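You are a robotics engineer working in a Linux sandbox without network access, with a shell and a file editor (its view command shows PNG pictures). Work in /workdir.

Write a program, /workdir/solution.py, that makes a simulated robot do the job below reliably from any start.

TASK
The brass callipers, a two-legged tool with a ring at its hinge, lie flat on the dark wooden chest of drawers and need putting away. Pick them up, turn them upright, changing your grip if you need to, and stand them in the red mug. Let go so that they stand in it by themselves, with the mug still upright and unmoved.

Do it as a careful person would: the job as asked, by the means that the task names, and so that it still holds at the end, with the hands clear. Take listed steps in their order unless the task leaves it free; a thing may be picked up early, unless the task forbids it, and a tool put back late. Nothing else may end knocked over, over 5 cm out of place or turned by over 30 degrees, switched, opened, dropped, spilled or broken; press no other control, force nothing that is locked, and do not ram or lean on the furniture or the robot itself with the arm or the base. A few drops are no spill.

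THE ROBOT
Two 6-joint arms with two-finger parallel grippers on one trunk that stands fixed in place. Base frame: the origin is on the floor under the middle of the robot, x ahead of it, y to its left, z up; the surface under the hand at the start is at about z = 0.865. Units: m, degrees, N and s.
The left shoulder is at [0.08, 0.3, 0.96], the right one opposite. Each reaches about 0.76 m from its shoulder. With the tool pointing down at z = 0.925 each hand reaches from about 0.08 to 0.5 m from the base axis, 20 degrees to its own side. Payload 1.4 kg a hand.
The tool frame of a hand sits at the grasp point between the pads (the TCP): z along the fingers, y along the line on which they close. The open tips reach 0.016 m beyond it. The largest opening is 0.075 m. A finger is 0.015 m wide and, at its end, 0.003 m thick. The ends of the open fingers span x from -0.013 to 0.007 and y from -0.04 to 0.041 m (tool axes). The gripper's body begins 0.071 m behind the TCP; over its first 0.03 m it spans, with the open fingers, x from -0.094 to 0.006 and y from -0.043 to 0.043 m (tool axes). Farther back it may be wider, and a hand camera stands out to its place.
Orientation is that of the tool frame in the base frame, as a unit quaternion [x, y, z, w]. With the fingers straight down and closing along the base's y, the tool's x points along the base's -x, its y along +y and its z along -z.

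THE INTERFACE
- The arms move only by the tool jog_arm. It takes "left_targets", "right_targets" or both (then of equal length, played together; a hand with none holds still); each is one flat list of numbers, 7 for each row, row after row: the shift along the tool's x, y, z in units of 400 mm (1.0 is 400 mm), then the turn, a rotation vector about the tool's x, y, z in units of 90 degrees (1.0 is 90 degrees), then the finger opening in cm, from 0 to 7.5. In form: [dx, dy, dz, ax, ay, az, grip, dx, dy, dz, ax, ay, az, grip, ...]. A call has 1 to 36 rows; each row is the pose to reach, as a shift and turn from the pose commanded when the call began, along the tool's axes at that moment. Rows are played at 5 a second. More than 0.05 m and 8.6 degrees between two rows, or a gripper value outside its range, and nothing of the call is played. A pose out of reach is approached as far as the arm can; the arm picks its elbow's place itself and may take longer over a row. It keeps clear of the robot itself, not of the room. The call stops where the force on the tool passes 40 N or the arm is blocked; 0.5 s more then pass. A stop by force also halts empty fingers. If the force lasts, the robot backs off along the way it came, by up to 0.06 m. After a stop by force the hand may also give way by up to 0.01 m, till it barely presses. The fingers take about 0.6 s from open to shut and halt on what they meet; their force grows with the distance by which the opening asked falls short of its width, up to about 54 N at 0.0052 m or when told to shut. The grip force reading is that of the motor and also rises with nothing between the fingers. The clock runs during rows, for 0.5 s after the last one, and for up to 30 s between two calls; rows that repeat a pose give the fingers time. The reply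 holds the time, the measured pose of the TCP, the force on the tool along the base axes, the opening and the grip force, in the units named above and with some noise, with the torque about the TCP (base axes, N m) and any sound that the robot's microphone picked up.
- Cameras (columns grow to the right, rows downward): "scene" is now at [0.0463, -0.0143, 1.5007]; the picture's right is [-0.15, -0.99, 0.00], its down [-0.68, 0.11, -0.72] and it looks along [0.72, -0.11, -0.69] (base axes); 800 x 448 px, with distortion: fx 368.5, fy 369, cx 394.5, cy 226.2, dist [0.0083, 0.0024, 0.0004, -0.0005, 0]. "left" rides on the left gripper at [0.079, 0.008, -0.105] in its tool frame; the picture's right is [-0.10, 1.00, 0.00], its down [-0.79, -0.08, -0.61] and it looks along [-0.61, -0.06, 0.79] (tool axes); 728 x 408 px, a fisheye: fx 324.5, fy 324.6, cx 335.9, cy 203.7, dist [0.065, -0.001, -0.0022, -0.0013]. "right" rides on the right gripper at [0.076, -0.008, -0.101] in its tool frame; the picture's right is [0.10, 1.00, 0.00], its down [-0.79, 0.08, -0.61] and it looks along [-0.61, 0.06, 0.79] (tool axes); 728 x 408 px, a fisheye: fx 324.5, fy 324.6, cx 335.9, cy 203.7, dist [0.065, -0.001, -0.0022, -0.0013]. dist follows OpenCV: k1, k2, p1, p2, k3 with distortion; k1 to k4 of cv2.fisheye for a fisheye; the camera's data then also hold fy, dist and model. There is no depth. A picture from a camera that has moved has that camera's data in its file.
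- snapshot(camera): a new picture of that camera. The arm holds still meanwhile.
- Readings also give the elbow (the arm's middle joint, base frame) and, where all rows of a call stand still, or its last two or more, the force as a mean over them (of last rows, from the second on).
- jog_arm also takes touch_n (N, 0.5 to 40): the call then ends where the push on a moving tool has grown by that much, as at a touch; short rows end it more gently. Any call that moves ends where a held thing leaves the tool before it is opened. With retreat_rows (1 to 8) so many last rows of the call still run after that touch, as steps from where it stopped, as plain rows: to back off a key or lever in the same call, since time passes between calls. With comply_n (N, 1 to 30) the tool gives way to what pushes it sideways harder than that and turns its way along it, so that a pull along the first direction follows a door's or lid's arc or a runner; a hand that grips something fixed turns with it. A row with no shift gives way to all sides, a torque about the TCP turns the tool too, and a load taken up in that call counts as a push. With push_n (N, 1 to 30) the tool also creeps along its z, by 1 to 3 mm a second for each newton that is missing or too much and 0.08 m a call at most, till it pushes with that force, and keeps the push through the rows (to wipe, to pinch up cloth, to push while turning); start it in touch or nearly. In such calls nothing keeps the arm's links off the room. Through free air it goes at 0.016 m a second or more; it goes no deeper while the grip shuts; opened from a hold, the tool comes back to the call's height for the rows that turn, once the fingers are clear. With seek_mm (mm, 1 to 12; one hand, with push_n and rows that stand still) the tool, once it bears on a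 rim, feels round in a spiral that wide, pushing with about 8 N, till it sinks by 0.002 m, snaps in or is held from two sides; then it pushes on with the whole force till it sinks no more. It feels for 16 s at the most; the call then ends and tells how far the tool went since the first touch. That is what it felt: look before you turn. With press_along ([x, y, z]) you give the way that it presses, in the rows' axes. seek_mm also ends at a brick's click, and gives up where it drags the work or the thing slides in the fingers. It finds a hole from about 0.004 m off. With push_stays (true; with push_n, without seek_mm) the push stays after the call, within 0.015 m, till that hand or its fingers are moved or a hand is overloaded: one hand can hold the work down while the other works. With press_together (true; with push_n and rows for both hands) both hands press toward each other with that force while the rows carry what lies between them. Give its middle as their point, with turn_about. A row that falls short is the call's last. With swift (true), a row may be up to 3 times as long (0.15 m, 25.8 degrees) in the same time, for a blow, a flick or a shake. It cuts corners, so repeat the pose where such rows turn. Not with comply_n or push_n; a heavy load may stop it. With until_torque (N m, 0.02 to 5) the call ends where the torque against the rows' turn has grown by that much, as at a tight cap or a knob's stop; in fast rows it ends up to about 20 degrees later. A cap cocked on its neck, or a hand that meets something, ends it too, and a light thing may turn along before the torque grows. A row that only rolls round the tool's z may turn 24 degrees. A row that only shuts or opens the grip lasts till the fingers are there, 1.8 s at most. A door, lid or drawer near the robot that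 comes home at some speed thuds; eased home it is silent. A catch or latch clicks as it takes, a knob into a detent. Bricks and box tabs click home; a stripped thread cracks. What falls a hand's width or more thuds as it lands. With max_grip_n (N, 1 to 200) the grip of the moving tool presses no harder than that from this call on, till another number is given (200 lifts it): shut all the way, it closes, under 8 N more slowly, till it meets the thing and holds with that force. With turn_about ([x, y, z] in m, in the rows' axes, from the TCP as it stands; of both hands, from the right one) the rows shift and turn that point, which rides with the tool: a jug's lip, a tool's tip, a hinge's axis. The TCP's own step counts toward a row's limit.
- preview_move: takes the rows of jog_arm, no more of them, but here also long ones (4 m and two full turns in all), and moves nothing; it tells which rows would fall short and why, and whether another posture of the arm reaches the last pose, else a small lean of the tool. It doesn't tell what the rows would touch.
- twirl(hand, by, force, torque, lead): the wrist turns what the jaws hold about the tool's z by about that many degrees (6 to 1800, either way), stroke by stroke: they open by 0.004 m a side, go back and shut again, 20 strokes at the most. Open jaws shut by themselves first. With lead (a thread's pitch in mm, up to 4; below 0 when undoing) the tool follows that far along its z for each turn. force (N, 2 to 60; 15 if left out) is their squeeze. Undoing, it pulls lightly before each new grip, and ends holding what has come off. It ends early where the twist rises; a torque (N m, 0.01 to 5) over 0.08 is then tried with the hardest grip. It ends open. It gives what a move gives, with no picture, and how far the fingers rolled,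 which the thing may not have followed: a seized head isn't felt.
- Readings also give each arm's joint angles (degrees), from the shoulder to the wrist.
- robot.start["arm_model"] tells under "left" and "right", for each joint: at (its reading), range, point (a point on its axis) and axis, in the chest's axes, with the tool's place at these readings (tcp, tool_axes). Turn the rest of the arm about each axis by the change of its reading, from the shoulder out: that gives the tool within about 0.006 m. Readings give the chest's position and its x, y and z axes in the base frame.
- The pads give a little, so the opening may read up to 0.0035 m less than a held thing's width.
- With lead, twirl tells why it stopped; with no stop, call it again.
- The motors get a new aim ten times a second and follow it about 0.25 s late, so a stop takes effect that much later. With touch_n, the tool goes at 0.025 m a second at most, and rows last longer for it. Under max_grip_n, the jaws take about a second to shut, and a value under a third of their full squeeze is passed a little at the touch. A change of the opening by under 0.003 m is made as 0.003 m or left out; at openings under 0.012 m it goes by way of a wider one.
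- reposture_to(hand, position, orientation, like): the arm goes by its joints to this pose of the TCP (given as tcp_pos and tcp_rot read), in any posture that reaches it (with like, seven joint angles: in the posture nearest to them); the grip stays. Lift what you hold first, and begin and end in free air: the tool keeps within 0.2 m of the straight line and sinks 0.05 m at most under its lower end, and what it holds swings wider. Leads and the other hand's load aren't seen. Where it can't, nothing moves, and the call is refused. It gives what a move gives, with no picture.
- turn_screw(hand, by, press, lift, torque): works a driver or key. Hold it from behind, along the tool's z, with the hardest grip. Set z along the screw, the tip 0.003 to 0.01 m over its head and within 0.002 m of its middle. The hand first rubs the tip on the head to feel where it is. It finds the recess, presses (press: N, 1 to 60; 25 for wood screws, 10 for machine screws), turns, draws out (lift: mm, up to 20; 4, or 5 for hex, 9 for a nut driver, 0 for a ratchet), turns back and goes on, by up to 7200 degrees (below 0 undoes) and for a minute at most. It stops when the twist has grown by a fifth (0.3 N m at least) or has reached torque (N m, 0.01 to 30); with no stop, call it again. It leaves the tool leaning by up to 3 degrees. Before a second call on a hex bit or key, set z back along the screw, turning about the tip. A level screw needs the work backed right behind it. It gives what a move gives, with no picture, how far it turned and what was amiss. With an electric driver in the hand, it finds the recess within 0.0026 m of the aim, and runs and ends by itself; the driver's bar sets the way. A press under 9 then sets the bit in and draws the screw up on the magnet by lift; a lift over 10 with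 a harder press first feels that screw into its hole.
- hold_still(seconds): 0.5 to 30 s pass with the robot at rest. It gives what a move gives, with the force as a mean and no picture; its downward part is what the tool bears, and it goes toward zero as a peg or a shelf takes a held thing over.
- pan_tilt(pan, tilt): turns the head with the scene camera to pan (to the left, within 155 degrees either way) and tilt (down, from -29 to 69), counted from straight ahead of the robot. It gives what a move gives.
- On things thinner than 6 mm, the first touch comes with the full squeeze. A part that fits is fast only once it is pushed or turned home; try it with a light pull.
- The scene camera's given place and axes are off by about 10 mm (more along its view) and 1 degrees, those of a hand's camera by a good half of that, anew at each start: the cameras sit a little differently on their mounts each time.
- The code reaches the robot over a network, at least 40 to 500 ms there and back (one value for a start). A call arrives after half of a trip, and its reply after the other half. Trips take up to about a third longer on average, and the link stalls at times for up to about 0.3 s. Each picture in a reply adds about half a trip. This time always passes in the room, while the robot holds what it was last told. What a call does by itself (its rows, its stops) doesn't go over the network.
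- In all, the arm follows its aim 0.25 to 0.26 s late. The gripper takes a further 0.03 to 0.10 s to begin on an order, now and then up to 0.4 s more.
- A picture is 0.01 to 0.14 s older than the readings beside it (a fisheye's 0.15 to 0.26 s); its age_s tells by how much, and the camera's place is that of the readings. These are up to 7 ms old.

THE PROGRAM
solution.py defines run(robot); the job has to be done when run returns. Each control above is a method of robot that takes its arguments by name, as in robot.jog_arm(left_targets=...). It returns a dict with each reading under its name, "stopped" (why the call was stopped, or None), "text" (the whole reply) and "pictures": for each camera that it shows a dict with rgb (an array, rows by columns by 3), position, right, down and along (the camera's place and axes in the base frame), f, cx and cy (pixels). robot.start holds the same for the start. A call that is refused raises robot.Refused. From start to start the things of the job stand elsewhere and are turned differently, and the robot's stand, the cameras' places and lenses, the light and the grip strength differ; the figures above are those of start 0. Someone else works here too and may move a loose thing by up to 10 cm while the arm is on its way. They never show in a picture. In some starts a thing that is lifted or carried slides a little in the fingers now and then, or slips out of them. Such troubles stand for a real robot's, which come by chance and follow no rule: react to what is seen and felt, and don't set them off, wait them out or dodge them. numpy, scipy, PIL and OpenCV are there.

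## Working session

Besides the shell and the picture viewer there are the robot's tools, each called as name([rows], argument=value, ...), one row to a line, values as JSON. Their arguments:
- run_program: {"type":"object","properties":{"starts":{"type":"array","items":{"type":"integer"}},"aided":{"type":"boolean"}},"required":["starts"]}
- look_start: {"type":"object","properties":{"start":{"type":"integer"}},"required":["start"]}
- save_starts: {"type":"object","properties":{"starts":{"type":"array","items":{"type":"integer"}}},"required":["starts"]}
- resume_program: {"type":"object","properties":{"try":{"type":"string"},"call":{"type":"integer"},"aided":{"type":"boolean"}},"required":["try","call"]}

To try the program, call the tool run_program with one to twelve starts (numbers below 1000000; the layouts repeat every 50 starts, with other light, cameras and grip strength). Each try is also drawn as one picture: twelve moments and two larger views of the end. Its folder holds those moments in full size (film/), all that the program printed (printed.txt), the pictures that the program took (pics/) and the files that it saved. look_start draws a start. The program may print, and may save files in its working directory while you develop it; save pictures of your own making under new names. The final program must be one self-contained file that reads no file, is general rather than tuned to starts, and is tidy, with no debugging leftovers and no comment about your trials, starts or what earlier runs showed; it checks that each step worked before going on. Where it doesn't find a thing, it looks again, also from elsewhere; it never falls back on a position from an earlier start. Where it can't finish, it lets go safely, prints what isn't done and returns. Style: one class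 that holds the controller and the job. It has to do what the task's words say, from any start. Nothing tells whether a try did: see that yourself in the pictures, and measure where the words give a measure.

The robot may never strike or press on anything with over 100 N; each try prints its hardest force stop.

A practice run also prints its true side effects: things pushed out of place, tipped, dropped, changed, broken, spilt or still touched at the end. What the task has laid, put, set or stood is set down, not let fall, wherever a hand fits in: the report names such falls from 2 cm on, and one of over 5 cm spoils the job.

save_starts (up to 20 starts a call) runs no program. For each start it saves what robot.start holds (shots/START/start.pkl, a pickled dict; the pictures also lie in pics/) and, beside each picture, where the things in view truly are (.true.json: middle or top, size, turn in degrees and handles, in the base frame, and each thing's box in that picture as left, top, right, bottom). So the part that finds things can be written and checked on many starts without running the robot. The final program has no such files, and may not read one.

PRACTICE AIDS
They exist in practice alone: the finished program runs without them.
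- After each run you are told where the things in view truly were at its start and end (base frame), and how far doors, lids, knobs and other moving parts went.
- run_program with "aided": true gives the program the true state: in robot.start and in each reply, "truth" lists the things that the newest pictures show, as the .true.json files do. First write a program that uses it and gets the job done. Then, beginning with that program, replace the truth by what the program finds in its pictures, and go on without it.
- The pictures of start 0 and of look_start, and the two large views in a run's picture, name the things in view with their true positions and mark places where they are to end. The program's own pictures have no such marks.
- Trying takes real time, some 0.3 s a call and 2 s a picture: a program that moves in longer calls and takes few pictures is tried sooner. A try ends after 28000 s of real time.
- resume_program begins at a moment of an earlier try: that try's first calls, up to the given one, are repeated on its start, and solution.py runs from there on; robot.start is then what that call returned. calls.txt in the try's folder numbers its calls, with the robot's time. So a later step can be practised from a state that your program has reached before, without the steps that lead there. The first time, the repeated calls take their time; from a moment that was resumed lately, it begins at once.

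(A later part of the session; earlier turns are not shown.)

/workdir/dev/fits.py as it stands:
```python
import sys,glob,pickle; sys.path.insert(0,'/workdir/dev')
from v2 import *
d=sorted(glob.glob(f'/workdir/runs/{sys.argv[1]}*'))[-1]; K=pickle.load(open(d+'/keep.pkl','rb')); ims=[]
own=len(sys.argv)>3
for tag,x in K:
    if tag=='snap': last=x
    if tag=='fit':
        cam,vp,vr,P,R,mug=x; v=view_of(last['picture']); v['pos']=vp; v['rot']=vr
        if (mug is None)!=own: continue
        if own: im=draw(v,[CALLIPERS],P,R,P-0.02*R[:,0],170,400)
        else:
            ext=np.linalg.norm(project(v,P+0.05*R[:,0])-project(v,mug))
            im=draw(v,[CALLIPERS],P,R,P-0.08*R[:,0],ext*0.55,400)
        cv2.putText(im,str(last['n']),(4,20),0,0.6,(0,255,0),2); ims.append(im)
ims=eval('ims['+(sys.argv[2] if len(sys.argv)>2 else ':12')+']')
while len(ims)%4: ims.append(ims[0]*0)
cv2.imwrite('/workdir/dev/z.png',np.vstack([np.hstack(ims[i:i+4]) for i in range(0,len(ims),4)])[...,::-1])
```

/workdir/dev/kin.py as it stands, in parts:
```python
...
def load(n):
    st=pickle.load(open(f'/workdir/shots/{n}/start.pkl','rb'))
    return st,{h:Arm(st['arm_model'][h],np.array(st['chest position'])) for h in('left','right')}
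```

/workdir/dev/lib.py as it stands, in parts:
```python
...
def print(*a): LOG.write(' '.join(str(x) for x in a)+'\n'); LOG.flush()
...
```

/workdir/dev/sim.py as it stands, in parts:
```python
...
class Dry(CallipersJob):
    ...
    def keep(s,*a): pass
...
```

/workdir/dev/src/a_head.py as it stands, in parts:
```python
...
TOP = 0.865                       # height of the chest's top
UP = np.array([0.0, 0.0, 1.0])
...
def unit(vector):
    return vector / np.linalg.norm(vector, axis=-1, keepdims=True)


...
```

View /workdir/dev/z.png

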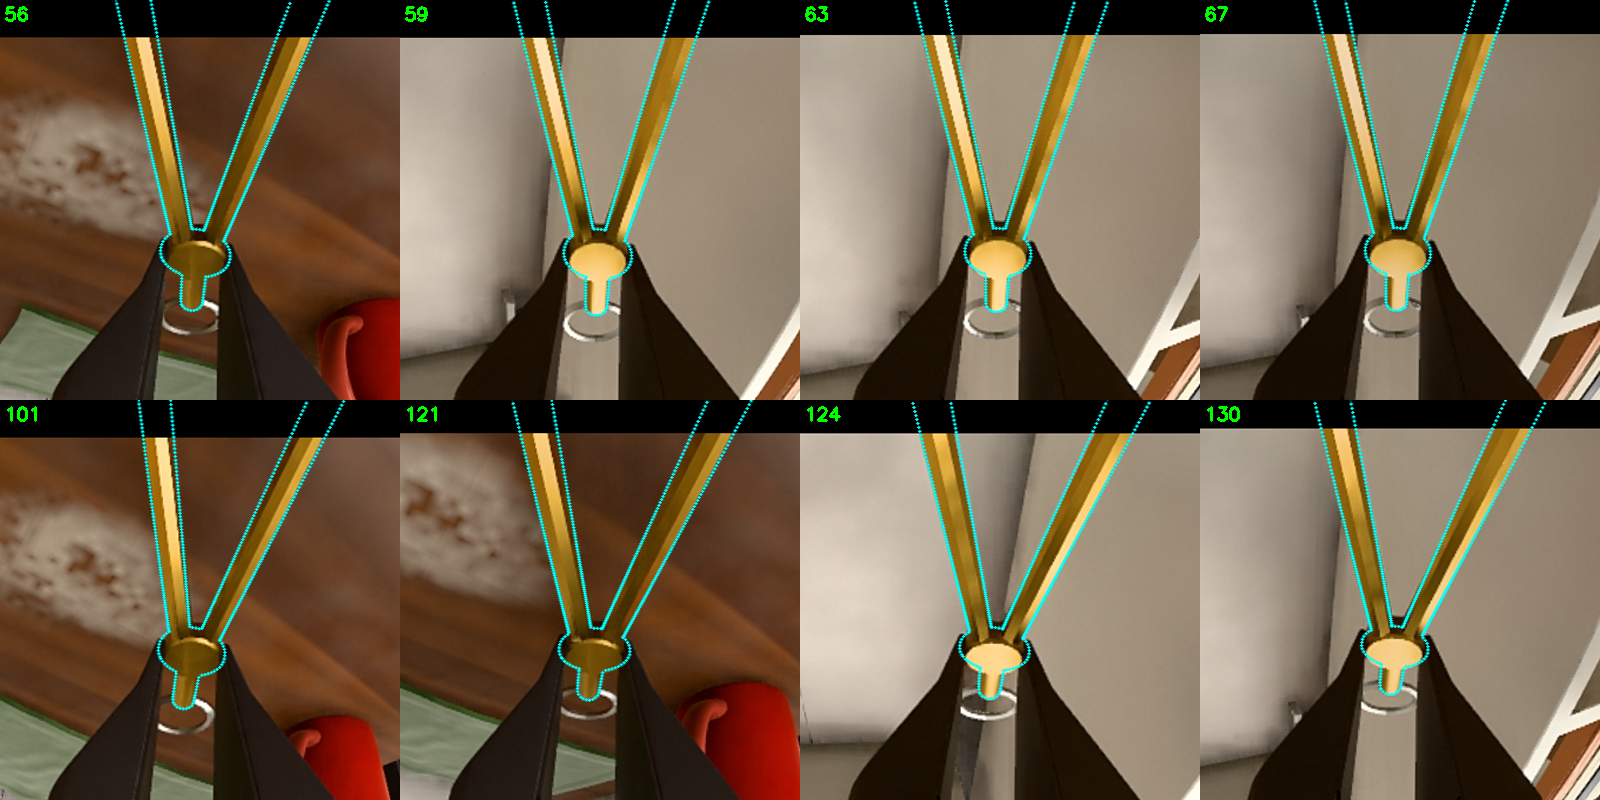

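```bash
cd /workdir; cat > dev/acc.py <<'E'
import sys,glob,pickle; sys.path.insert(0,'/workdir/dev')
from v2 import *
for d in sorted(glob.glob(f'/workdir/runs/{sys.argv[1]}*')):
    try: K=pickle.load(open(d+'/keep.pkl','rb'))
    except Exception: continue
    print(d)
    for tag,x in K:
        if tag=='snap': last=x
        if tag=='fit' and x[5] is not None:
            cam,vp,vr,P,R,mug=x; t={q['name']:q for q in last['truth']}
            c=t.get('brass map callipers'); m=t.get('red mug')
            if not c or not m: continue
            e=(P-0.0345*R[:,0]-mug)-(np.array(c['centre'])-np.r_[m['top'][:2],TOP])
            ray=unit(P-0.0345*R[:,0]-vp); ac=unit(np.cross(ray,UP)); dn=np.cross(ray,ac)
            st=last['state']; h='right' if st['right_finger_gap']<0.03 else 'left'
            tp=np.array(st[h+'_tcp_pos']); tr=Rotation.from_quat(st[h+'_tcp_rot']).as_matrix()
            hinge=np.array(c['centre'])+0.0345*R[:,0]
            print(' ',last['n'],cam[:5],'err',np.round(e*1000,1),'across/down/ray',np.round(np.array([e@ac,e@dn,e@ray])*1000,1),'tilt %.1f'%np.degrees(np.arccos(R[2,0])),c['tilt'],'true hinge in tool',np.round((hinge-tp)@tr*1000,1),'z',round((hinge-tp)[2]*1000,1))
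E
python3 dev/acc.py 01[123]
```

```text
/workdir/runs/011_start0
  43 scene err [-3.3  0.5 -5.7] across/down/ray [-1.4  6.3  1.5] tilt 14.6 16 true hinge in tool [3.8 6.2 8.5] z -3.7
  44 left err [ 7.5 -2.6 -2.1] across/down/ray [-0.   1.2  8.1] tilt 15.9 16 true hinge in tool [3.9 2.9 9.6] z -3.9
  49 scene err [-7.2 -0.2 -2.9] across/down/ray [-1.7  6.7 -3.4] tilt 14.7 17 true hinge in tool [4.2 3.  6.8] z -4.1
  50 left err [-1.7  1.3 -0.2] across/down/ray [-0.6  0.5 -2. ] tilt 17.9 17 true hinge in tool [4.7 3.8 8.6] z -4.7
  55 scene err [-6.7  0.2 -1.8] across/down/ray [-2.   5.6 -3.7] tilt 14.4 17 true hinge in tool [4.8 2.9 6.8] z -4.8
  56 left err [-0.3  0.7  0.3] across/down/ray [-0.5 -0.2 -0.6] tilt 18.0 17 true hinge in tool [5.4 3.9 8.7] z -5.4
  61 scene err [-4.9  1.8  1.1] across/down/ray [-3.   1.9 -4. ] tilt 15.1 17 true hinge in tool [4.1 1.4 7.4] z -4.2
  62 left err [ 1.4 -0.8 -2.2] across/down/ray [0.3 2.  1.9] tilt 17.7 17 true hinge in tool [4.7 3.7 8.7] z -4.6
  67 scene err [-4.5  1.6  0.2] across/down/ray [-2.7  2.4 -3.2] tilt 15.7 17 true hinge in tool [3.8 1.3 7.2] z -3.9
  68 left err [ 2.9 -1.1 -2.8] across/down/ray [0.  2.3 3.4] tilt 17.3 17 true hinge in tool [4.  0.4 8. ] z -4.2
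  73 scene err [-4.6  1.3 -2.8] across/down/ray [-2.5  4.8 -1.4] tilt 14.4 17 true hinge in tool [4.3 3.1 6.1] z -4.3
  74 left err [ 0.2  0.3 -2.1] across/down/ray [-0.4  2.1  0.4] tilt 17.2 17 true hinge in tool [4.6 1.  7.9] z -4.7
  79 scene err [-6.6  1.1 -4. ] across/down/ray [-2.8  6.9 -2. ] tilt 14.8 17 true hinge in tool [4.2 2.8 7.3] z -4.1
  80 left err [-3.9  1.  -1.3] across/down/ray [ 0.3  1.8 -3.8] tilt 16.6 17 true hinge in tool [4.3 0.6 8.5] z -4.4
  85 scene err [-1.2  3.6  5.2] across/down/ray [-3.8 -3.9 -3.4] tilt 18.2 17 true hinge in tool [ 4.3  0.9 10.4] z -4.4
  86 left err [-0.1 -1.1 -4.4] across/down/ray [1.  4.4 0.8] tilt 17.2 17 true hinge in tool [ 4.5  5.6 10. ] z -4.2
  91 scene err [-5.7  1.  -2.2] across/down/ray [-2.5  5.1 -2.6] tilt 14.2 17 true hinge in tool [4.1 4.3 7.7] z -3.9
  92 left err [-2.3  0.9 -1.5] across/down/ray [-0.1  1.8 -2.3] tilt 16.5 17 true hinge in tool [4.3 2.3 9.2] z -4.3
  97 scene err [-1.9  2.4 -1.4] across/down/ray [-2.8  1.9 -0. ] tilt 14.7 17 true hinge in tool [4.1 3.5 8.1] z -4.0
  98 left err [ 4.3 -1.  -1. ] across/down/ray [-0.5  0.5  4.5] tilt 16.8 17 true hinge in tool [4.4 3.6 9.3] z -4.4
  152 scene err [-4.6  0.2 -4.9] across/down/ray [-1.5  6.5 -0.2] tilt 18.5 19 true hinge in tool [ 0.9  5.3 10.2] z -1.0
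  153 left err [ 3.9 -0.3  0.1] across/down/ray [-1.  -0.3  3.8] tilt 19.1 19 true hinge in tool [ 1.   2.7 11.1] z -1.1
  158 scene err [-5.7  1.4 -0.3] across/down/ray [-2.8  3.4 -3.8] tilt 19.7 19 true hinge in tool [1.4 0.2 9.8] z -1.5
  159 left err [-5.6  3.2  3.1] across/down/ray [-1.  -2.6 -6.6] tilt 20.5 19 true hinge in tool [ 1.6  2.6 10. ] z -1.7
  164 scene err [-3.9  3.1  3.3] across/down/ray [-4.1 -0.7 -4.4] tilt 19.4 19 true hinge in tool [ 1.7  0.4 10.5] z -1.9
  165 left err [ 0.7  0.1 -0.7] across/down/ray [-0.4  0.7  0.7] tilt 19.8 19 true hinge in tool [ 2.   3.6 10.1] z -1.9
  170 scene err [-7.1 -0.2 -6.1] across/down/ray [-1.7  9.1 -1.4] tilt 13.3 19 true hinge in tool [0.5 4.6 5.7] z -0.3
  171 left err [-0.9 -1.2 -4.8] across/down/ray [1.5 4.9 0.1] tilt 19.4 19 true hinge in tool [ 1.4  3.5 10.1] z -1.4
  176 scene err [-6.5  0.2 -1.3] across/down/ray [-2.   4.9 -4. ] tilt 17.7 18 true hinge in tool [ 0.9  3.6 11.5] z -0.6
  177 left err [0.4 0.4 1.4] across/down/ray [-0.5 -1.4  0.2] tilt 18.7 18 true hinge in tool [ 1.1  4.  12.1] z -0.8
  182 scene err [-5.   3.3  4.2] across/down/ray [-4.5 -0.7 -5.7] tilt 19.4 19 true hinge in tool [ 1.5  0.1 10.2] z -1.7
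  183 left err [-8.8  6.7  6.9] across/down/ray [ -3.3  -6.2 -11. ] tilt 19.9 19 true hinge in tool [ 1.4 -3.1 10.1] z -1.8
  188 scene err [-4.4  1.8 -1.8] across/down/ray [-2.9  3.7 -1.8] tilt 18.3 18 true hinge in tool [ 0.4  3.3 10.9] z -0.2
  189 left err [ 5.2 -1.8 -3.4] across/down/ray [-0.1  3.1  5.6] tilt 20.8 18 true hinge in tool [ 1.1  7.4 11.6] z -0.7
  194 scene err [-5.3  2.8  5.1] across/down/ray [-4.1 -1.2 -6.6] tilt 19.5 19 true hinge in tool [ 1.2 -0.8 10.4] z -1.4
  195 left err [-1.3  0.6 -1.3] across/down/ray [-0.   1.4 -1.3] tilt 19.6 19 true hinge in tool [1.4 3.1 9.9] z -1.4
  200 scene err [-3.8  3.1  1. ] across/down/ray [-4.   1.  -2.9] tilt 18.1 19 true hinge in tool [1.4 0.7 9.9] z -1.5
  201 left err [ 3.5 -2.1 -3.8] across/down/ray [0.7 3.3 4.4] tilt 19.4 19 true hinge in tool [ 1.8  3.5 10. ] z -1.8
  206 scene err [-6.1  1.4 -1.9] across/down/ray [-3.   5.  -3.1] tilt 14.3 19 true hinge in tool [0.6 3.3 6.9] z -0.5
  207 left err [ 2.2 -0.8 -3. ] across/down/ray [-0.   2.8  2.6] tilt 19.6 19 true hinge in tool [1.5 3.9 9.9] z -1.4
  242 scene err [-5.2 -0.2 -4. ] across/down/ray [-1.3  6.3 -1.3] tilt 14.7 16 true hinge in tool [4.6 4.  6.8] z -4.6
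  243 left err [ 3.6 -1.1 -0.8] across/down/ray [-0.2  0.5  3.8] tilt 16.5 16 true hinge in tool [4.9 1.4 8.4] z -4.9
  248 scene err [-6.7  0.4 -3.2] across/down/ray [-2.2  6.6 -2.7] tilt 15.4 17 true hinge in tool [5.  2.1 7.1] z -5.0
  249 left err [-1.5  1.9  3.4] across/down/ray [-1.3 -3.1 -2.5] tilt 17.2 17 true hinge in tool [ 5.2 -0.1  8.2] z -5.4
  254 scene err [-6.5 -0.3 -2.4] across/down/ray [-1.4  6.  -3.2] tilt 14.7 17 true hinge in tool [4.5 3.5 7. ] z -4.5
  255 left err [-2.9  0.6 -0.8] across/down/ray [ 0.5  1.2 -2.8] tilt 17.3 17 true hinge in tool [4.8 1.5 8.6] z -5.0
  260 scene err [-3.1  1.6 -0.3] across/down/ray [-2.3  1.9 -1.8] tilt 15.4 17 true hinge in tool [5.  1.9 8.1] z -5.0
  261 left err [-1.1  0.1 -1. ] across/down/ray [ 0.3  1.2 -1. ] tilt 17.1 17 true hinge in tool [5.2 1.7 9.1] z -5.3
  266 scene err [-6.9  0.5 -3.3] across/down/ray [-2.3  6.7 -2.9] tilt 15.0 17 true hinge in tool [4.7 2.2 7. ] z -4.8
  267 left err [-0.1 -0.8 -3.9] across/down/ray [0.7 3.8 0.7] tilt 17.2 17 true hinge in tool [5.  1.2 8.3] z -5.1
  272 scene err [-2.7  2.  -0.5] across/down/ray [-2.6  1.7 -1.3] tilt 15.6 17 true hinge in tool [4.9 2.1 8.3] z -5.0
  273 left err [-0.1 -0.4 -0.9] across/down/ray [0.4 0.9 0.1] tilt 17.2 17 true hinge in tool [5.1 1.4 9.2] z -5.2
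  278 scene err [-6.7 -0.3 -3.2] across/down/ray [-1.5  6.7 -2.9] tilt 14.5 17 true hinge in tool [4.6 3.2 7.8] z -4.6
  279 left err [ 1.6 -1.3 -0.9] across/down/ray [0.6 0.6 2.1] tilt 17.3 17 true hinge in tool [5.  2.2 9.5] z -5.1
  284 scene err [-7.3 -0.1 -2.2] across/down/ray [-1.9  6.3 -3.9] tilt 14.6 17 true hinge in tool [4.6 3.7 7.7] z -4.5
  285 left err [ 2.1 -0.1 -0.6] across/down/ray [-0.7  0.4  2.1] tilt 17.2 17 true hinge in tool [4.9 2.6 9.3] z -4.9
  290 scene err [-3.8  1.6 -0.1] across/down/ray [-2.5  2.1 -2.4] tilt 15.5 17 true hinge in tool [4.7 2.5 9. ] z -4.7
  291 left err [ 1.5 -2.5 -4.6] across/down/ray [1.8 4.2 2.9] tilt 18.2 17 true hinge in tool [ 5.3  5.4 10.1] z -5.2
  296 scene err [-7.3  0.1 -1. ] across/down/ray [-2.   5.4 -4.7] tilt 14.3 17 true hinge in tool [5.4 3.9 7.9] z -5.4
  297 left err [-3.8 -0.3 -3.5] across/down/ray [ 1.6  4.  -2.9] tilt 17.3 17 true hinge in tool [5.9 3.7 9.7] z -5.9
  333 scene err [-5.6  0.4 -4.5] across/down/ray [-1.9  6.9 -1.1] tilt 14.6 16 true hinge in tool [4.6 4.3 6.2] z -4.6
  334 left err [-1.5  2.2  1.4] across/down/ray [-1.5 -1.2 -2.3] tilt 15.8 16 true hinge in tool [4.8 0.9 7.6] z -4.8
  339 scene err [-6.3  0.7 -2.7] across/down/ray [-2.3  5.9 -2.7] tilt 14.8 17 true hinge in tool [6.1 2.1 6.5] z -6.1
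  340 left err [ 1.9 -0.1  0.1] across/down/ray [-0.6 -0.3  1.8] tilt 17.1 17 true hinge in tool [6.3 0.7 8. ] z -6.5
  345 scene err [-6.2  0.5 -1.6] across/down/ray [-2.1  5.  -3.5] tilt 14.6 17 true hinge in tool [6.1 3.1 7.2] z -6.1
  346 left err [ 1.3 -0.3  0.6] across/down/ray [-0.1 -0.7  1.2] tilt 17.2 17 true hinge in tool [6.4 1.5 8.9] z -6.5
  351 scene err [-7.5  0.7 -1.8] across/down/ray [-2.6  5.9 -4.3] tilt 14.6 17 true hinge in tool [5.7 3.1 7.2] z -5.7
  352 left err [-3.5  1.4 -0.5] across/down/ray [-0.1  0.9 -3.6] tilt 16.7 17 true hinge in tool [6.  1.7 8.6] z -6.1
  357 scene err [-2.9  2.2 -0.6] across/down/ray [-2.9  1.9 -1.3] tilt 15.0 16 true hinge in tool [5.1 2.8 8.7] z -5.1
  358 left err [ 2.9 -1.   0.1] across/down/ray [-0.1 -0.4  3.1] tilt 16.4 16 true hinge in tool [5.2 1.8 9.5] z -5.3
  363 scene err [-6.5  0.7 -2. ] across/down/ray [-2.4  5.5 -3.3] tilt 14.1 17 true hinge in tool [5.8 4.6 7.4] z -5.7
  364 left err [-0.5  0.8 -0.3] across/down/ray [-0.6  0.4 -0.7] tilt 16.8 17 true hinge in tool [6.1 2.7 9.1] z -6.2
  369 scene err [-3.3  2.8  0.4] across/down/ray [-3.5  1.2 -2.1] tilt 15.1 17 true hinge in tool [5.9 2.5 8.1] z -5.9
  370 left err [-2.1  1.7  2.7] across/down/ray [-0.9 -2.4 -2.9] tilt 16.5 17 true hinge in tool [6.  1.1 8.8] z -6.1
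  375 scene err [-7.2  0.8 -1.4] across/down/ray [-2.6  5.3 -4.3] tilt 14.1 17 true hinge in tool [5.8 3.3 7.2] z -5.7
  376 left err [-3.3  2.8  4.3] across/down/ray [-1.5 -3.9 -4.5] tilt 16.5 17 true hinge in tool [6.  0.3 8.5] z -6.1
  381 scene err [-5.   2.   0.4] across/down/ray [-3.3  2.4 -3.6] tilt 15.1 16 true hinge in tool [5.3 2.4 8.4] z -5.3
  382 left err [ 0.6  0.3 -0.3] across/down/ray [-0.5  0.3  0.5] tilt 16.4 16 true hinge in tool [5.4 1.8 9.2] z -5.5
  387 scene err [-6.5  0.  -1.5] across/down/ray [-1.8  5.2 -3.8] tilt 14.4 17 true hinge in tool [6.  3.8 7.6] z -6.0
  388 left err [-1.8  0.8  0.3] across/down/ray [-0.1 -0.1 -2. ] tilt 16.9 17 true hinge in tool [6.3 2.2 9.1] z -6.4
/workdir/runs/011_start2
  50 scene err [ 2.9 -2.3 -8.8] across/down/ray [2.2 5.  7.8] tilt 7.3 10 true hinge in tool [-8.4  7.4  2.9] z 8.2
  51 left err [ 2.9 -0.7 -5.6] across/down/ray [-1.6  5.1  3.3] tilt 12.1 10 true hinge in tool [-8.3  7.7  6. ] z 7.7
  56 scene err [ 4.1 -1.2 -5. ] across/down/ray [1.2 1.3 6.3] tilt 10.3 12 true hinge in tool [-8.1  9.2  6.5] z 7.3
  57 left err [ 8.4 -6.7 -4.7] across/down/ray [-1.2  2.8 11.3] tilt 12.1 12 true hinge in tool [-8.1  8.   7.9] z 7.1
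  62 scene err [-4.4 -3.1 -7.7] across/down/ray [3.2 8.7 1.7] tilt 8.8 12 true hinge in tool [-7.3  8.6  3. ] z 7.0
  63 left err [ 0.9 -0.7 -5.1] across/down/ray [-0.1  4.7  2.1] tilt 14.2 12 true hinge in tool [-7.2  8.3  6.8] z 6.3
  68 scene err [ 1.8 -1.4 -6.5] across/down/ray [1.4 3.9 5.5] tilt 10.1 12 true hinge in tool [-8.1  9.6  6.2] z 7.5
  69 left err [ 7.3 -6.1 -4.1] across/down/ray [-0.8  2.4 10. ] tilt 12.3 12 true hinge in tool [-7.1  8.2  8. ] z 6.2
  74 scene err [ 0.3 -1.2 -2.1] across/down/ray [1.2 1.4 1.6] tilt 11.4 12 true hinge in tool [-7.2  5.4  5.2] z 6.5
  75 left err [ 0.1  0.7 -5.4] across/down/ray [-0.5  5.4  0.7] tilt 14.3 12 true hinge in tool [-6.9  8.3  6.4] z 6.1
  80 scene err [ 2.  -2.3 -6.8] across/down/ray [2.3 4.  5.9] tilt 9.8 11 true hinge in tool [-7.4 10.1  6.9] z 6.7
  81 left err [ 6.7 -6.  -3.8] across/down/ray [-0.5  2.2  9.5] tilt 11.9 11 true hinge in tool [-7.4  8.2  8.6] z 6.5
  86 scene err [ 4.4 -1.  -2. ] across/down/ray [ 0.9 -1.3  4.7] tilt 8.3 12 true hinge in tool [-6.8  8.1  2.7] z 6.6
  87 left err [ 0.8  0.  -4.7] across/down/ray [-0.6  4.5  1.5] tilt 13.7 12 true hinge in tool [-6.8  7.7  6.5] z 6.0
  92 scene err [ 0.9 -1.4 -5.8] across/down/ray [1.4 3.9 4.4] tilt 10.3 12 true hinge in tool [-7.9  9.2  6.2] z 7.1
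  93 left err [ 4.4 -1.9  0. ] across/down/ray [-1.7 -0.7  4.4] tilt 11.8 12 true hinge in tool [-8.   6.3  7.7] z 7.0
  98 scene err [-2.1 -2.  -3.2] across/down/ray [2.  3.8 0.5] tilt 8.8 12 true hinge in tool [-6.7  7.6  3.4] z 6.4
  99 left err [ 0.9  0.3 -5.1] across/down/ray [-0.9  4.9  1.4] tilt 14.1 12 true hinge in tool [-6.6  8.2  6.6] z 5.8
  104 scene err [ 3.  -1.6 -4.8] across/down/ray [1.6 1.8 5.4] tilt 10.2 12 true hinge in tool [-7.6  8.9  7. ] z 6.8
  105 left err [ 6.7 -5.2 -3.8] across/down/ray [-1.   2.3  9. ] tilt 12.2 12 true hinge in tool [-7.6  7.4  8.5] z 6.5
  148 scene err [ 7.9 -1.9 -5.8] across/down/ray [ 1.8 -0.4  9.8] tilt 7.4 10 true hinge in tool [-6.1  7.7  2.7] z 5.9
  149 left err [ 7.5 -5.1 -4. ] across/down/ray [-1.9  2.8  9.3] tilt 11.0 10 true hinge in tool [-6.1  5.9  5.7] z 5.6
  154 scene err [11.4  2.4 11.3] across/down/ray [ -2.2 -15.9   2. ] tilt 19.2 12 true hinge in tool [-5.   1.9 10.8] z 3.7
  155 left err [ 5.5 -4.2 -4.4] across/down/ray [-1.   3.2  7.5] tilt 13.3 12 true hinge in tool [-4.6  9.3  8.2] z 3.7
  160 scene err [ 0.6 -2.  -3. ] across/down/ray [2.  1.9 2.4] tilt 10.1 11 true hinge in tool [-4.9  9.9  7.2] z 4.2
  161 left err [ 3.8 -2.9 -4.5] across/down/ray [-0.6  3.6  5.4] tilt 13.7 11 true hinge in tool [-4.7 10.1  9.4] z 3.7
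  166 scene err [ 0.4 -1.7 -2.8] across/down/ray [1.7 1.9 2.1] tilt 10.7 12 true hinge in tool [-5.1  5.1  4.8] z 4.6
  167 left err [ 1.6  0.2 -5.6] across/down/ray [-1.3  5.3  2. ] tilt 13.5 12 true hinge in tool [-4.8  8.   6.1] z 4.2
  172 scene err [ 3.  -1.6 -7.1] across/down/ray [1.6 3.6 6.8] tilt 10.1 11 true hinge in tool [-5.   9.5  6.3] z 4.4
  173 left err [ 6.6 -4.5 -3.9] across/down/ray [-1.5  2.6  8.4] tilt 12.0 11 true hinge in tool [-5.   7.6  8. ] z 4.1
  178 scene err [ 1.2 -2.3 -4.7] across/down/ray [2.3 2.8 3.9] tilt 9.5 11 true hinge in tool [-4.9 10.1  7. ] z 4.3
  179 left err [ 6.9 -4.3 -4. ] across/down/ray [-1.8  2.7  8.4] tilt 11.7 11 true hinge in tool [-4.8  8.3  7.9] z 4.1
  184 scene err [ 1.3 -1.7 -5.2] across/down/ray [1.7 3.2 4.3] tilt 9.4 11 true hinge in tool [-5.2 10.   5.8] z 4.7
  185 left err [ 6.5 -4.4 -4.6] across/down/ray [-1.5  3.3  8.4] tilt 12.1 11 true hinge in tool [-5.1  8.7  7.8] z 4.4
  190 scene err [ 0.1 -1.8 -4.9] across/down/ray [1.8 3.7 3.2] tilt 9.7 11 true hinge in tool [-5.5  9.2  6.4] z 4.9
  191 left err [ 5.9 -5.4 -3.7] across/down/ray [-0.3  2.3  8.5] tilt 11.9 11 true hinge in tool [-4.4  7.9  8.2] z 3.7
  196 scene err [ 0.8 -1.4 -3.8] across/down/ray [1.4 2.4 3.1] tilt 10.2 11 true hinge in tool [-5.1  7.5  6.8] z 4.5
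  197 left err [ 6.3 -3.9 -4.2] across/down/ray [-1.7  2.9  7.8] tilt 12.0 11 true hinge in tool [-5.   7.6  7.8] z 4.3
  202 scene err [ 1.2 -2.3 -6.5] across/down/ray [2.3 4.2 5.1] tilt 9.6 11 true hinge in tool [-5.1  9.5  5.5] z 4.6
  203 left err [ 6.1 -3.8 -4.6] across/down/ray [-1.6  3.3  7.7] tilt 12.5 11 true hinge in tool [-5.1  7.9  7.8] z 4.3
  248 scene err [ 6.8 -2.1 -7.3] across/down/ray [2.  1.4 9.9] tilt 9.2 10 true hinge in tool [-5.1  4.2  5.9] z 4.7
  249 left err [ 3.1 -2.  -5.7] across/down/ray [-0.8  5.2  4.3] tilt 12.2 10 true hinge in tool [-4.8  7.1  6.7] z 4.3
  254 scene err [ 3.6 -2.3 -7.5] across/down/ray [2.3 3.5 7.6] tilt 10.1 11 true hinge in tool [-4.  10.4  6.6] z 3.5
  255 left err [ 8.9 -7.9 -3.7] across/down/ray [-0.8  2.  12.3] tilt 11.6 11 true hinge in tool [-4.1  8.1  8.4] z 3.3
  260 scene err [-0.8 -1.5 -6.3] across/down/ray [1.5 5.3 3.4] tilt 9.8 11 true hinge in tool [-4.4  9.9  6.1] z 4.0
  261 left err [ 6.3 -4.5 -3.6] across/down/ray [-1.3  2.4  8.1] tilt 11.6 11 true hinge in tool [-4.4  7.7  8.1] z 3.8
  266 scene err [-0.1 -1.7 -6.7] across/down/ray [1.7 5.2 4.2] tilt 9.6 11 true hinge in tool [-4.2 10.8  6. ] z 3.9
  267 left err [ 6.4 -3.8 -3.9] across/down/ray [-1.8  2.8  7.8] tilt 11.6 11 true hinge in tool [-4.3  8.4  8.1] z 3.7
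  272 scene err [ 0.1 -2.2 -6.5] across/down/ray [2.2 4.9 4.2] tilt 9.4 11 true hinge in tool [-4.2 10.5  6.1] z 3.8
  273 left err [ 5.3 -3.8 -4.7] across/down/ray [-1.1  3.7  7. ] tilt 11.8 11 true hinge in tool [-4.1  8.8  8.2] z 3.6
  278 scene err [-0.2 -2.2 -6.1] across/down/ray [2.2 4.8 3.7] tilt 9.5 11 true hinge in tool [-3.8  9.8  6.4] z 3.4
  279 left err [ 5.4 -4.3 -3.5] across/down/ray [-0.8  2.4  7.3] tilt 11.8 11 true hinge in tool [-3.8  8.1  8.4] z 3.2
  284 scene err [-0.7 -2.5 -5.3] across/down/ray [2.5 4.5 2.8] tilt 9.4 11 true hinge in tool [-3.5  9.3  6.5] z 3.1
  285 left err [ 6.5 -4.1 -3.7] across/down/ray [-1.7  2.5  8. ] tilt 12.1 11 true hinge in tool [-3.4  8.3  8.5] z 2.8
  290 scene err [ 0.8 -1.6 -3.3] across/down/ray [1.6 2.  2.8] tilt 9.7 11 true hinge in tool [-3.5  8.4  6.9] z 3.0
  291 left err [ 3.6 -1.4 -0.2] across/down/ray [-1.6 -0.3  3.5] tilt 11.3 11 true hinge in tool [-3.5  6.6  8.2] z 2.8
  296 scene err [ 0.6 -1.4 -4.2] across/down/ray [1.4 2.9 3.2] tilt 9.7 11 true hinge in tool [-3.9  8.9  6.3] z 3.5
  297 left err [ 6.7 -4.9 -4. ] across/down/ray [-1.3  2.7  8.7] tilt 11.7 11 true hinge in tool [-3.9  7.4  8. ] z 3.3
  302 scene err [ 1.3 -1.7 -3.3] across/down/ray [1.7 1.7 3.1] tilt 9.2 11 true hinge in tool [-3.6  9.4  5.9] z 3.4
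  303 left err [ 6.3 -3.6 -4. ] across/down/ray [-2.   2.9  7.5] tilt 11.9 11 true hinge in tool [-3.6  8.4  7.8] z 3.1
  350 scene err [ 5.1 -2.3 -6.9] across/down/ray [2.2 2.2 8.3] tilt 10.0 10 true hinge in tool [-5.9  4.4  7.7] z 5.3
  351 left err [ 3.9 -2.1 -5.8] across/down/ray [-1.3  5.2  4.9] tilt 12.3 10 true hinge in tool [-5.6  8.1  8. ] z 5.0
  356 scene err [ 3.6 -2.3 -8.8] across/down/ray [2.3 4.5 8.3] tilt 9.8 11 true hinge in tool [-5.6 10.4  7.8] z 4.9
  357 left err [ 4.9 -2.3  0.7] across/down/ray [-1.8 -1.3  4.9] tilt 10.8 11 true hinge in tool [-5.7  7.2  9.4] z 4.8
  362 scene err [ 0.3 -2.2 -2.5] across/down/ray [2.2 1.8 1.9] tilt 10.4 11 true hinge in tool [-5.4  6.   7.1] z 4.7
  363 left err [ 4.3 -3.1 -5.1] across/down/ray [-0.8  4.1  6.1] tilt 12.9 11 true hinge in tool [-5.1  8.4  8.1] z 4.4
  368 scene err [ 1.9 -1.8 -7.4] across/down/ray [1.8 4.5 6.2] tilt 9.3 11 true hinge in tool [-5.4  9.8  7.3] z 4.8
  369 left err [ 6.9 -5.6 -3.8] across/down/ray [-1.   2.5  9.3] tilt 11.1 11 true hinge in tool [-5.4  7.5  9.3] z 4.7
  374 scene err [ 0.1 -1.3 -2.6] across/down/ray [1.3 2.  1.7] tilt 10.8 11 true hinge in tool [-5.3  5.1  6.8] z 4.6
  375 left err [ 2.4 -1.5 -5.6] across/down/ray [-0.6  5.   3.8] tilt 13.6 11 true hinge in tool [-5.   7.9  7.7] z 4.2
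  380 scene err [ 1.8 -2.  -8.2] across/down/ray [2.  5.2 6.6] tilt 9.7 11 true hinge in tool [-5.1 10.1  7.6] z 4.5
  381 left err [ 7.  -5.9 -4.3] across/down/ray [-0.9  3.1  9.6] tilt 11.8 11 true hinge in tool [-5.1  8.   9.8] z 4.3
  386 scene err [-0.  -2.  -2.8] across/down/ray [2.  2.2 1.8] tilt 10.1 11 true hinge in tool [-5.   5.6  7. ] z 4.4
  387 left err [ 2.2 -0.6 -0.7] across/down/ray [-1.1  0.4  2.1] tilt 11.5 11 true hinge in tool [-4.9  5.8  7.8] z 4.2
  392 scene err [ 2.7 -1.5 -4.4] across/down/ray [1.5 1.7 4.9] tilt 9.4 11 true hinge in tool [-4.8  9.4  7.9] z 4.1
  393 left err [ 7.6 -6.1 -3.3] across/down/ray [-1.1  2.  10.1] tilt 11.3 11 true hinge in tool [-4.8  8.   9.6] z 3.9
  398 scene err [-0.8 -2.6 -2.9] across/down/ray [2.6 2.7 1.3] tilt 10.4 11 true hinge in tool [-5.3  5.4  7.6] z 4.6
  399 left err [ 1.  -1.1 -5.7] across/down/ray [0.1 5.4 2.4] tilt 13.2 11 true hinge in tool [-5.   8.3  8.5] z 4.3
  404 scene err [ 2.4 -2.7 -7.5] across/down/ray [2.7 4.3 6.6] tilt 9.7 11 true hinge in tool [-5.1 10.3  8.2] z 4.4
  405 left err [ 3.8 -1.1  0.5] across/down/ray [-1.9 -1.   3.4] tilt 10.9 11 true hinge in tool [-5.1  6.7  8.8] z 4.3
  453 scene err [ 7.5 -2.4 -6.3] across/down/ray [2.2 0.3 9.8] tilt 8.1 9 true hinge in tool [-4.8  5.8  5.7] z 4.5
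  454 left err [ 6.2 -4.5 -4. ] across/down/ray [-1.3  3.1  8. ] tilt 10.9 9 true hinge in tool [-4.6  7.7  6.7] z 4.2
  459 scene err [ 2.1 -2.7 -7.2] across/down/ray [2.7 4.3 6.2] tilt 10.2 11 true hinge in tool [-4.3 10.7  7.3] z 3.7
  460 left err [ 7.7 -6.  -3. ] across/down/ray [-1.2  1.7 10. ] tilt 11.5 11 true hinge in tool [-4.3  8.3  8.2] z 3.5
  465 scene err [-0.5 -2.1 -3.6] across/down/ray [2.1 3.2 1.9] tilt 9.5 10 true hinge in tool [-3.9 10.1  7.6] z 3.4
  466 left err [1.3 0.  1.3] across/down/ray [-0.9 -1.5  0.7] tilt 10.8 10 true hinge in tool [-4.   7.7  9.1] z 3.3
  471 scene err [-1.8 -2.4 -5.8] across/down/ray [2.5 5.6 2.3] tilt 7.9 11 true hinge in tool [-3.9  8.4  3.3] z 3.9
  472 left err [ 4.4 -2.9 -4.2] across/down/ray [-1.1  3.3  5.8] tilt 11.8 11 true hinge in tool [-3.9  6.9  6.8] z 3.5
  477 scene err [ 2.3 -1.9 -4.7] across/down/ray [1.9 2.2 4.7] tilt 9.6 11 true hinge in tool [-4.4  9.4  7.4] z 3.8
  478 left err [ 7.  -6.1 -4. ] across/down/ray [-0.6  2.7  9.7] tilt 11.6 11 true hinge in tool [-4.4  8.   9.2] z 3.6
  483 scene err [-0.  -2.6 -3.1] across/down/ray [2.6 2.4 1.9] tilt 10.8 11 true hinge in tool [-4.6  5.8  6.2] z 4.0
  484 left err [ 5.9 -3.3 -4.6] across/down/ray [-1.8  3.4  7.2] tilt 12.4 11 true hinge in tool [-4.4  7.2  7. ] z 3.8
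  489 scene err [ 4.  -2.  -6.1] across/down/ray [2.  2.2 6.9] tilt 9.4 10 true hinge in tool [-4.9  9.9  7. ] z 4.3
  490 left err [ 6.1 -5.1 -4.8] across/down/ray [-0.7  3.8  8.5] tilt 12.8 10 true hinge in tool [-4.7 10.3  9. ] z 3.9
  495 scene err [-0.5 -1.8 -2.7] across/down/ray [1.8 2.4 1.3] tilt 10.3 11 true hinge in tool [-4.5  5.5  5.6] z 4.0
  496 left err [ 3.9 -2.  -3.9] across/down/ray [-1.3  3.2  4.7] tilt 11.8 11 true hinge in tool [-3.5  6.   6.5] z 2.9
  501 scene err [ 3.8 -2.  -7. ] across/down/ray [2.  3.1 7.3] tilt 9.8 11 true hinge in tool [-4.4 10.3  7.4] z 3.8
  502 left err [ 7.8 -6.  -4. ] across/down/ray [-1.3  2.7 10.2] tilt 11.5 11 true hinge in tool [-4.4  8.8  9. ] z 3.6
  507 scene err [ 0.1 -1.8 -2.7] across/down/ray [1.8 2.  1.7] tilt 10.0 11 true hinge in tool [-4.   5.6  6.1] z 3.5
  508 left err [ 5.9 -3.2 -3.8] across/down/ray [-2.   2.8  6.9] tilt 12.0 11 true hinge in tool [-3.8  7.   7.2] z 3.2
/workdir/runs/011_start4
/workdir/runs/011_start8
/workdir/runs/012_start2
  54 scene err [ 5.5 -2.6 -9.3] across/down/ray [ 2.5  3.8 10.2] tilt 7.3 10 true hinge in tool [-6.1  7.7  3.2] z 5.7
  55 left err [ 2.1 -1.3 -5.3] across/down/ray [-0.6  5.   3. ] tilt 12.6 10 true hinge in tool [-5.8  8.   6.8] z 5.2
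  57 scene err [ 6.  -2.1 -9.4] across/down/ray [ 2.   3.2 10.7] tilt 7.7 10 true hinge in tool [-5.8  8.3  2.8] z 5.5
  58 left err [ 5.9 -5.  -4.9] across/down/ray [-0.5  3.   8.6] tilt 10.8 10 true hinge in tool [-5.8  6.4  6. ] z 5.2
/workdir/runs/012_start4
/workdir/runs/012_start8
/workdir/runs/013_start28
  86 left err [-3.2  1.8  5.3] across/down/ray [-0.9 -4.9 -4.1] tilt 14.4 14 true hinge in tool [ 8.9 -5.3 14.6] z -10.8
/workdir/runs/013_start3
  61 left err [-2.4  2.   4.3] across/down/ray [-0.2 -4.2 -3.3] tilt 15.7 14 true hinge in tool [ 4.1 -2.8 12.8] z -4.4
  65 left err [3.  0.2 7.2] across/down/ray [-2.  -7.5  0.7] tilt 17.0 15 true hinge in tool [ 5.9 -4.5 12.6] z -6.5
  69 left err [-2.2  3.9  6.4] across/down/ray [-1.6 -5.4 -5.4] tilt 15.3 15 true hinge in tool [ 5.6 -2.  11.4] z -6.1
  126 left err [-1.   2.1  3.7] across/down/ray [-1.  -3.4 -2.6] tilt 26.3 22 true hinge in tool [ 5.2 -4.  13.5] z -5.6
  132 left err [ 5.9 -0.8  6.3] across/down/ray [-2.9 -7.1  4. ] tilt 26.8 23 true hinge in tool [ 6.2 -1.4 12.8] z -6.7
  137 scene err [-9.3 -4.   9.2] across/down/ray [  2.   -1.5 -13.5] tilt 20.1 23 true hinge in tool [4.  1.9 8.7] z -4.4
  138 left err [ 1.4  5.1 10.9] across/down/ray [ -5.1 -10.6  -3. ] tilt 23.2 23 true hinge in tool [ 4.6  2.1 10.5] z -5.1
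  143 scene err [0.8 1.7 4.4] across/down/ray [-1.5 -4.2 -1.7] tilt 26.0 23 true hinge in tool [ 5.4 -1.3 12.8] z -5.9
  144 left err [ 3.7  6.  16.6] across/down/ray [ -7.  -16.3  -3.2] tilt 24.0 23 true hinge in tool [ 4.9 -2.8 11.8] z -5.4
  148 scene err [-5.1 -1.7  7. ] across/down/ray [ 0.6 -2.4 -8.5] tilt 23.1 23 true hinge in tool [ 5.4 -0.3 10.4] z -5.9
  149 left err [13.2  0.6 14.6] across/down/ray [ -7.7 -16.4   7.6] tilt 26.1 23 true hinge in tool [ 6.1 -3.9 12.2] z -6.6
/workdir/runs/013_start4
  80 scene err [-8.4 -5.8 -2.6] across/down/ray [ 1.6  8.4 -6.1] tilt 4.0 4 true hinge in tool [4.  5.2 3.2] z -3.7
  81 left err [-0.2 -0.7  1.9] across/down/ray [ 0.7 -1.8 -0.4] tilt 5.5 4 true hinge in tool [3.9 3.4 4.7] z -3.8
  85 left err [ 1.9 -0.8 -4.1] across/down/ray [0.7 3.6 2.7] tilt 6.7 5 true hinge in tool [4.4 1.5 3.5] z -4.3
  88 scene err [10.4  1.9 19.1] across/down/ray [  2.8 -21.4  -3.5] tilt 5.7 4 true hinge in tool [3.4 5.9 4.3] z -3.1
  89 left err [-9.8 -1.3 -5.1] across/down/ray [ 1.5  7.1 -8.5] tilt 5.0 4 true hinge in tool [3.2 3.3 4.3] z -3.0
  94 scene err [-13.3  -9.6  -5.6] across/down/ray [ 2.6 15.1 -8.1] tilt 5.3 6 true hinge in tool [5.9 5.7 4. ] z -5.6
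  95 left err [-7.2 -2.6 -3.2] across/down/ray [ 2.8  4.9 -6.1] tilt 5.7 6 true hinge in tool [5.9 5.8 4.3] z -5.6
```

```bash
cd /workdir; python3 dev/fits.py 013_start4 :8
```

```text
(no output)
```

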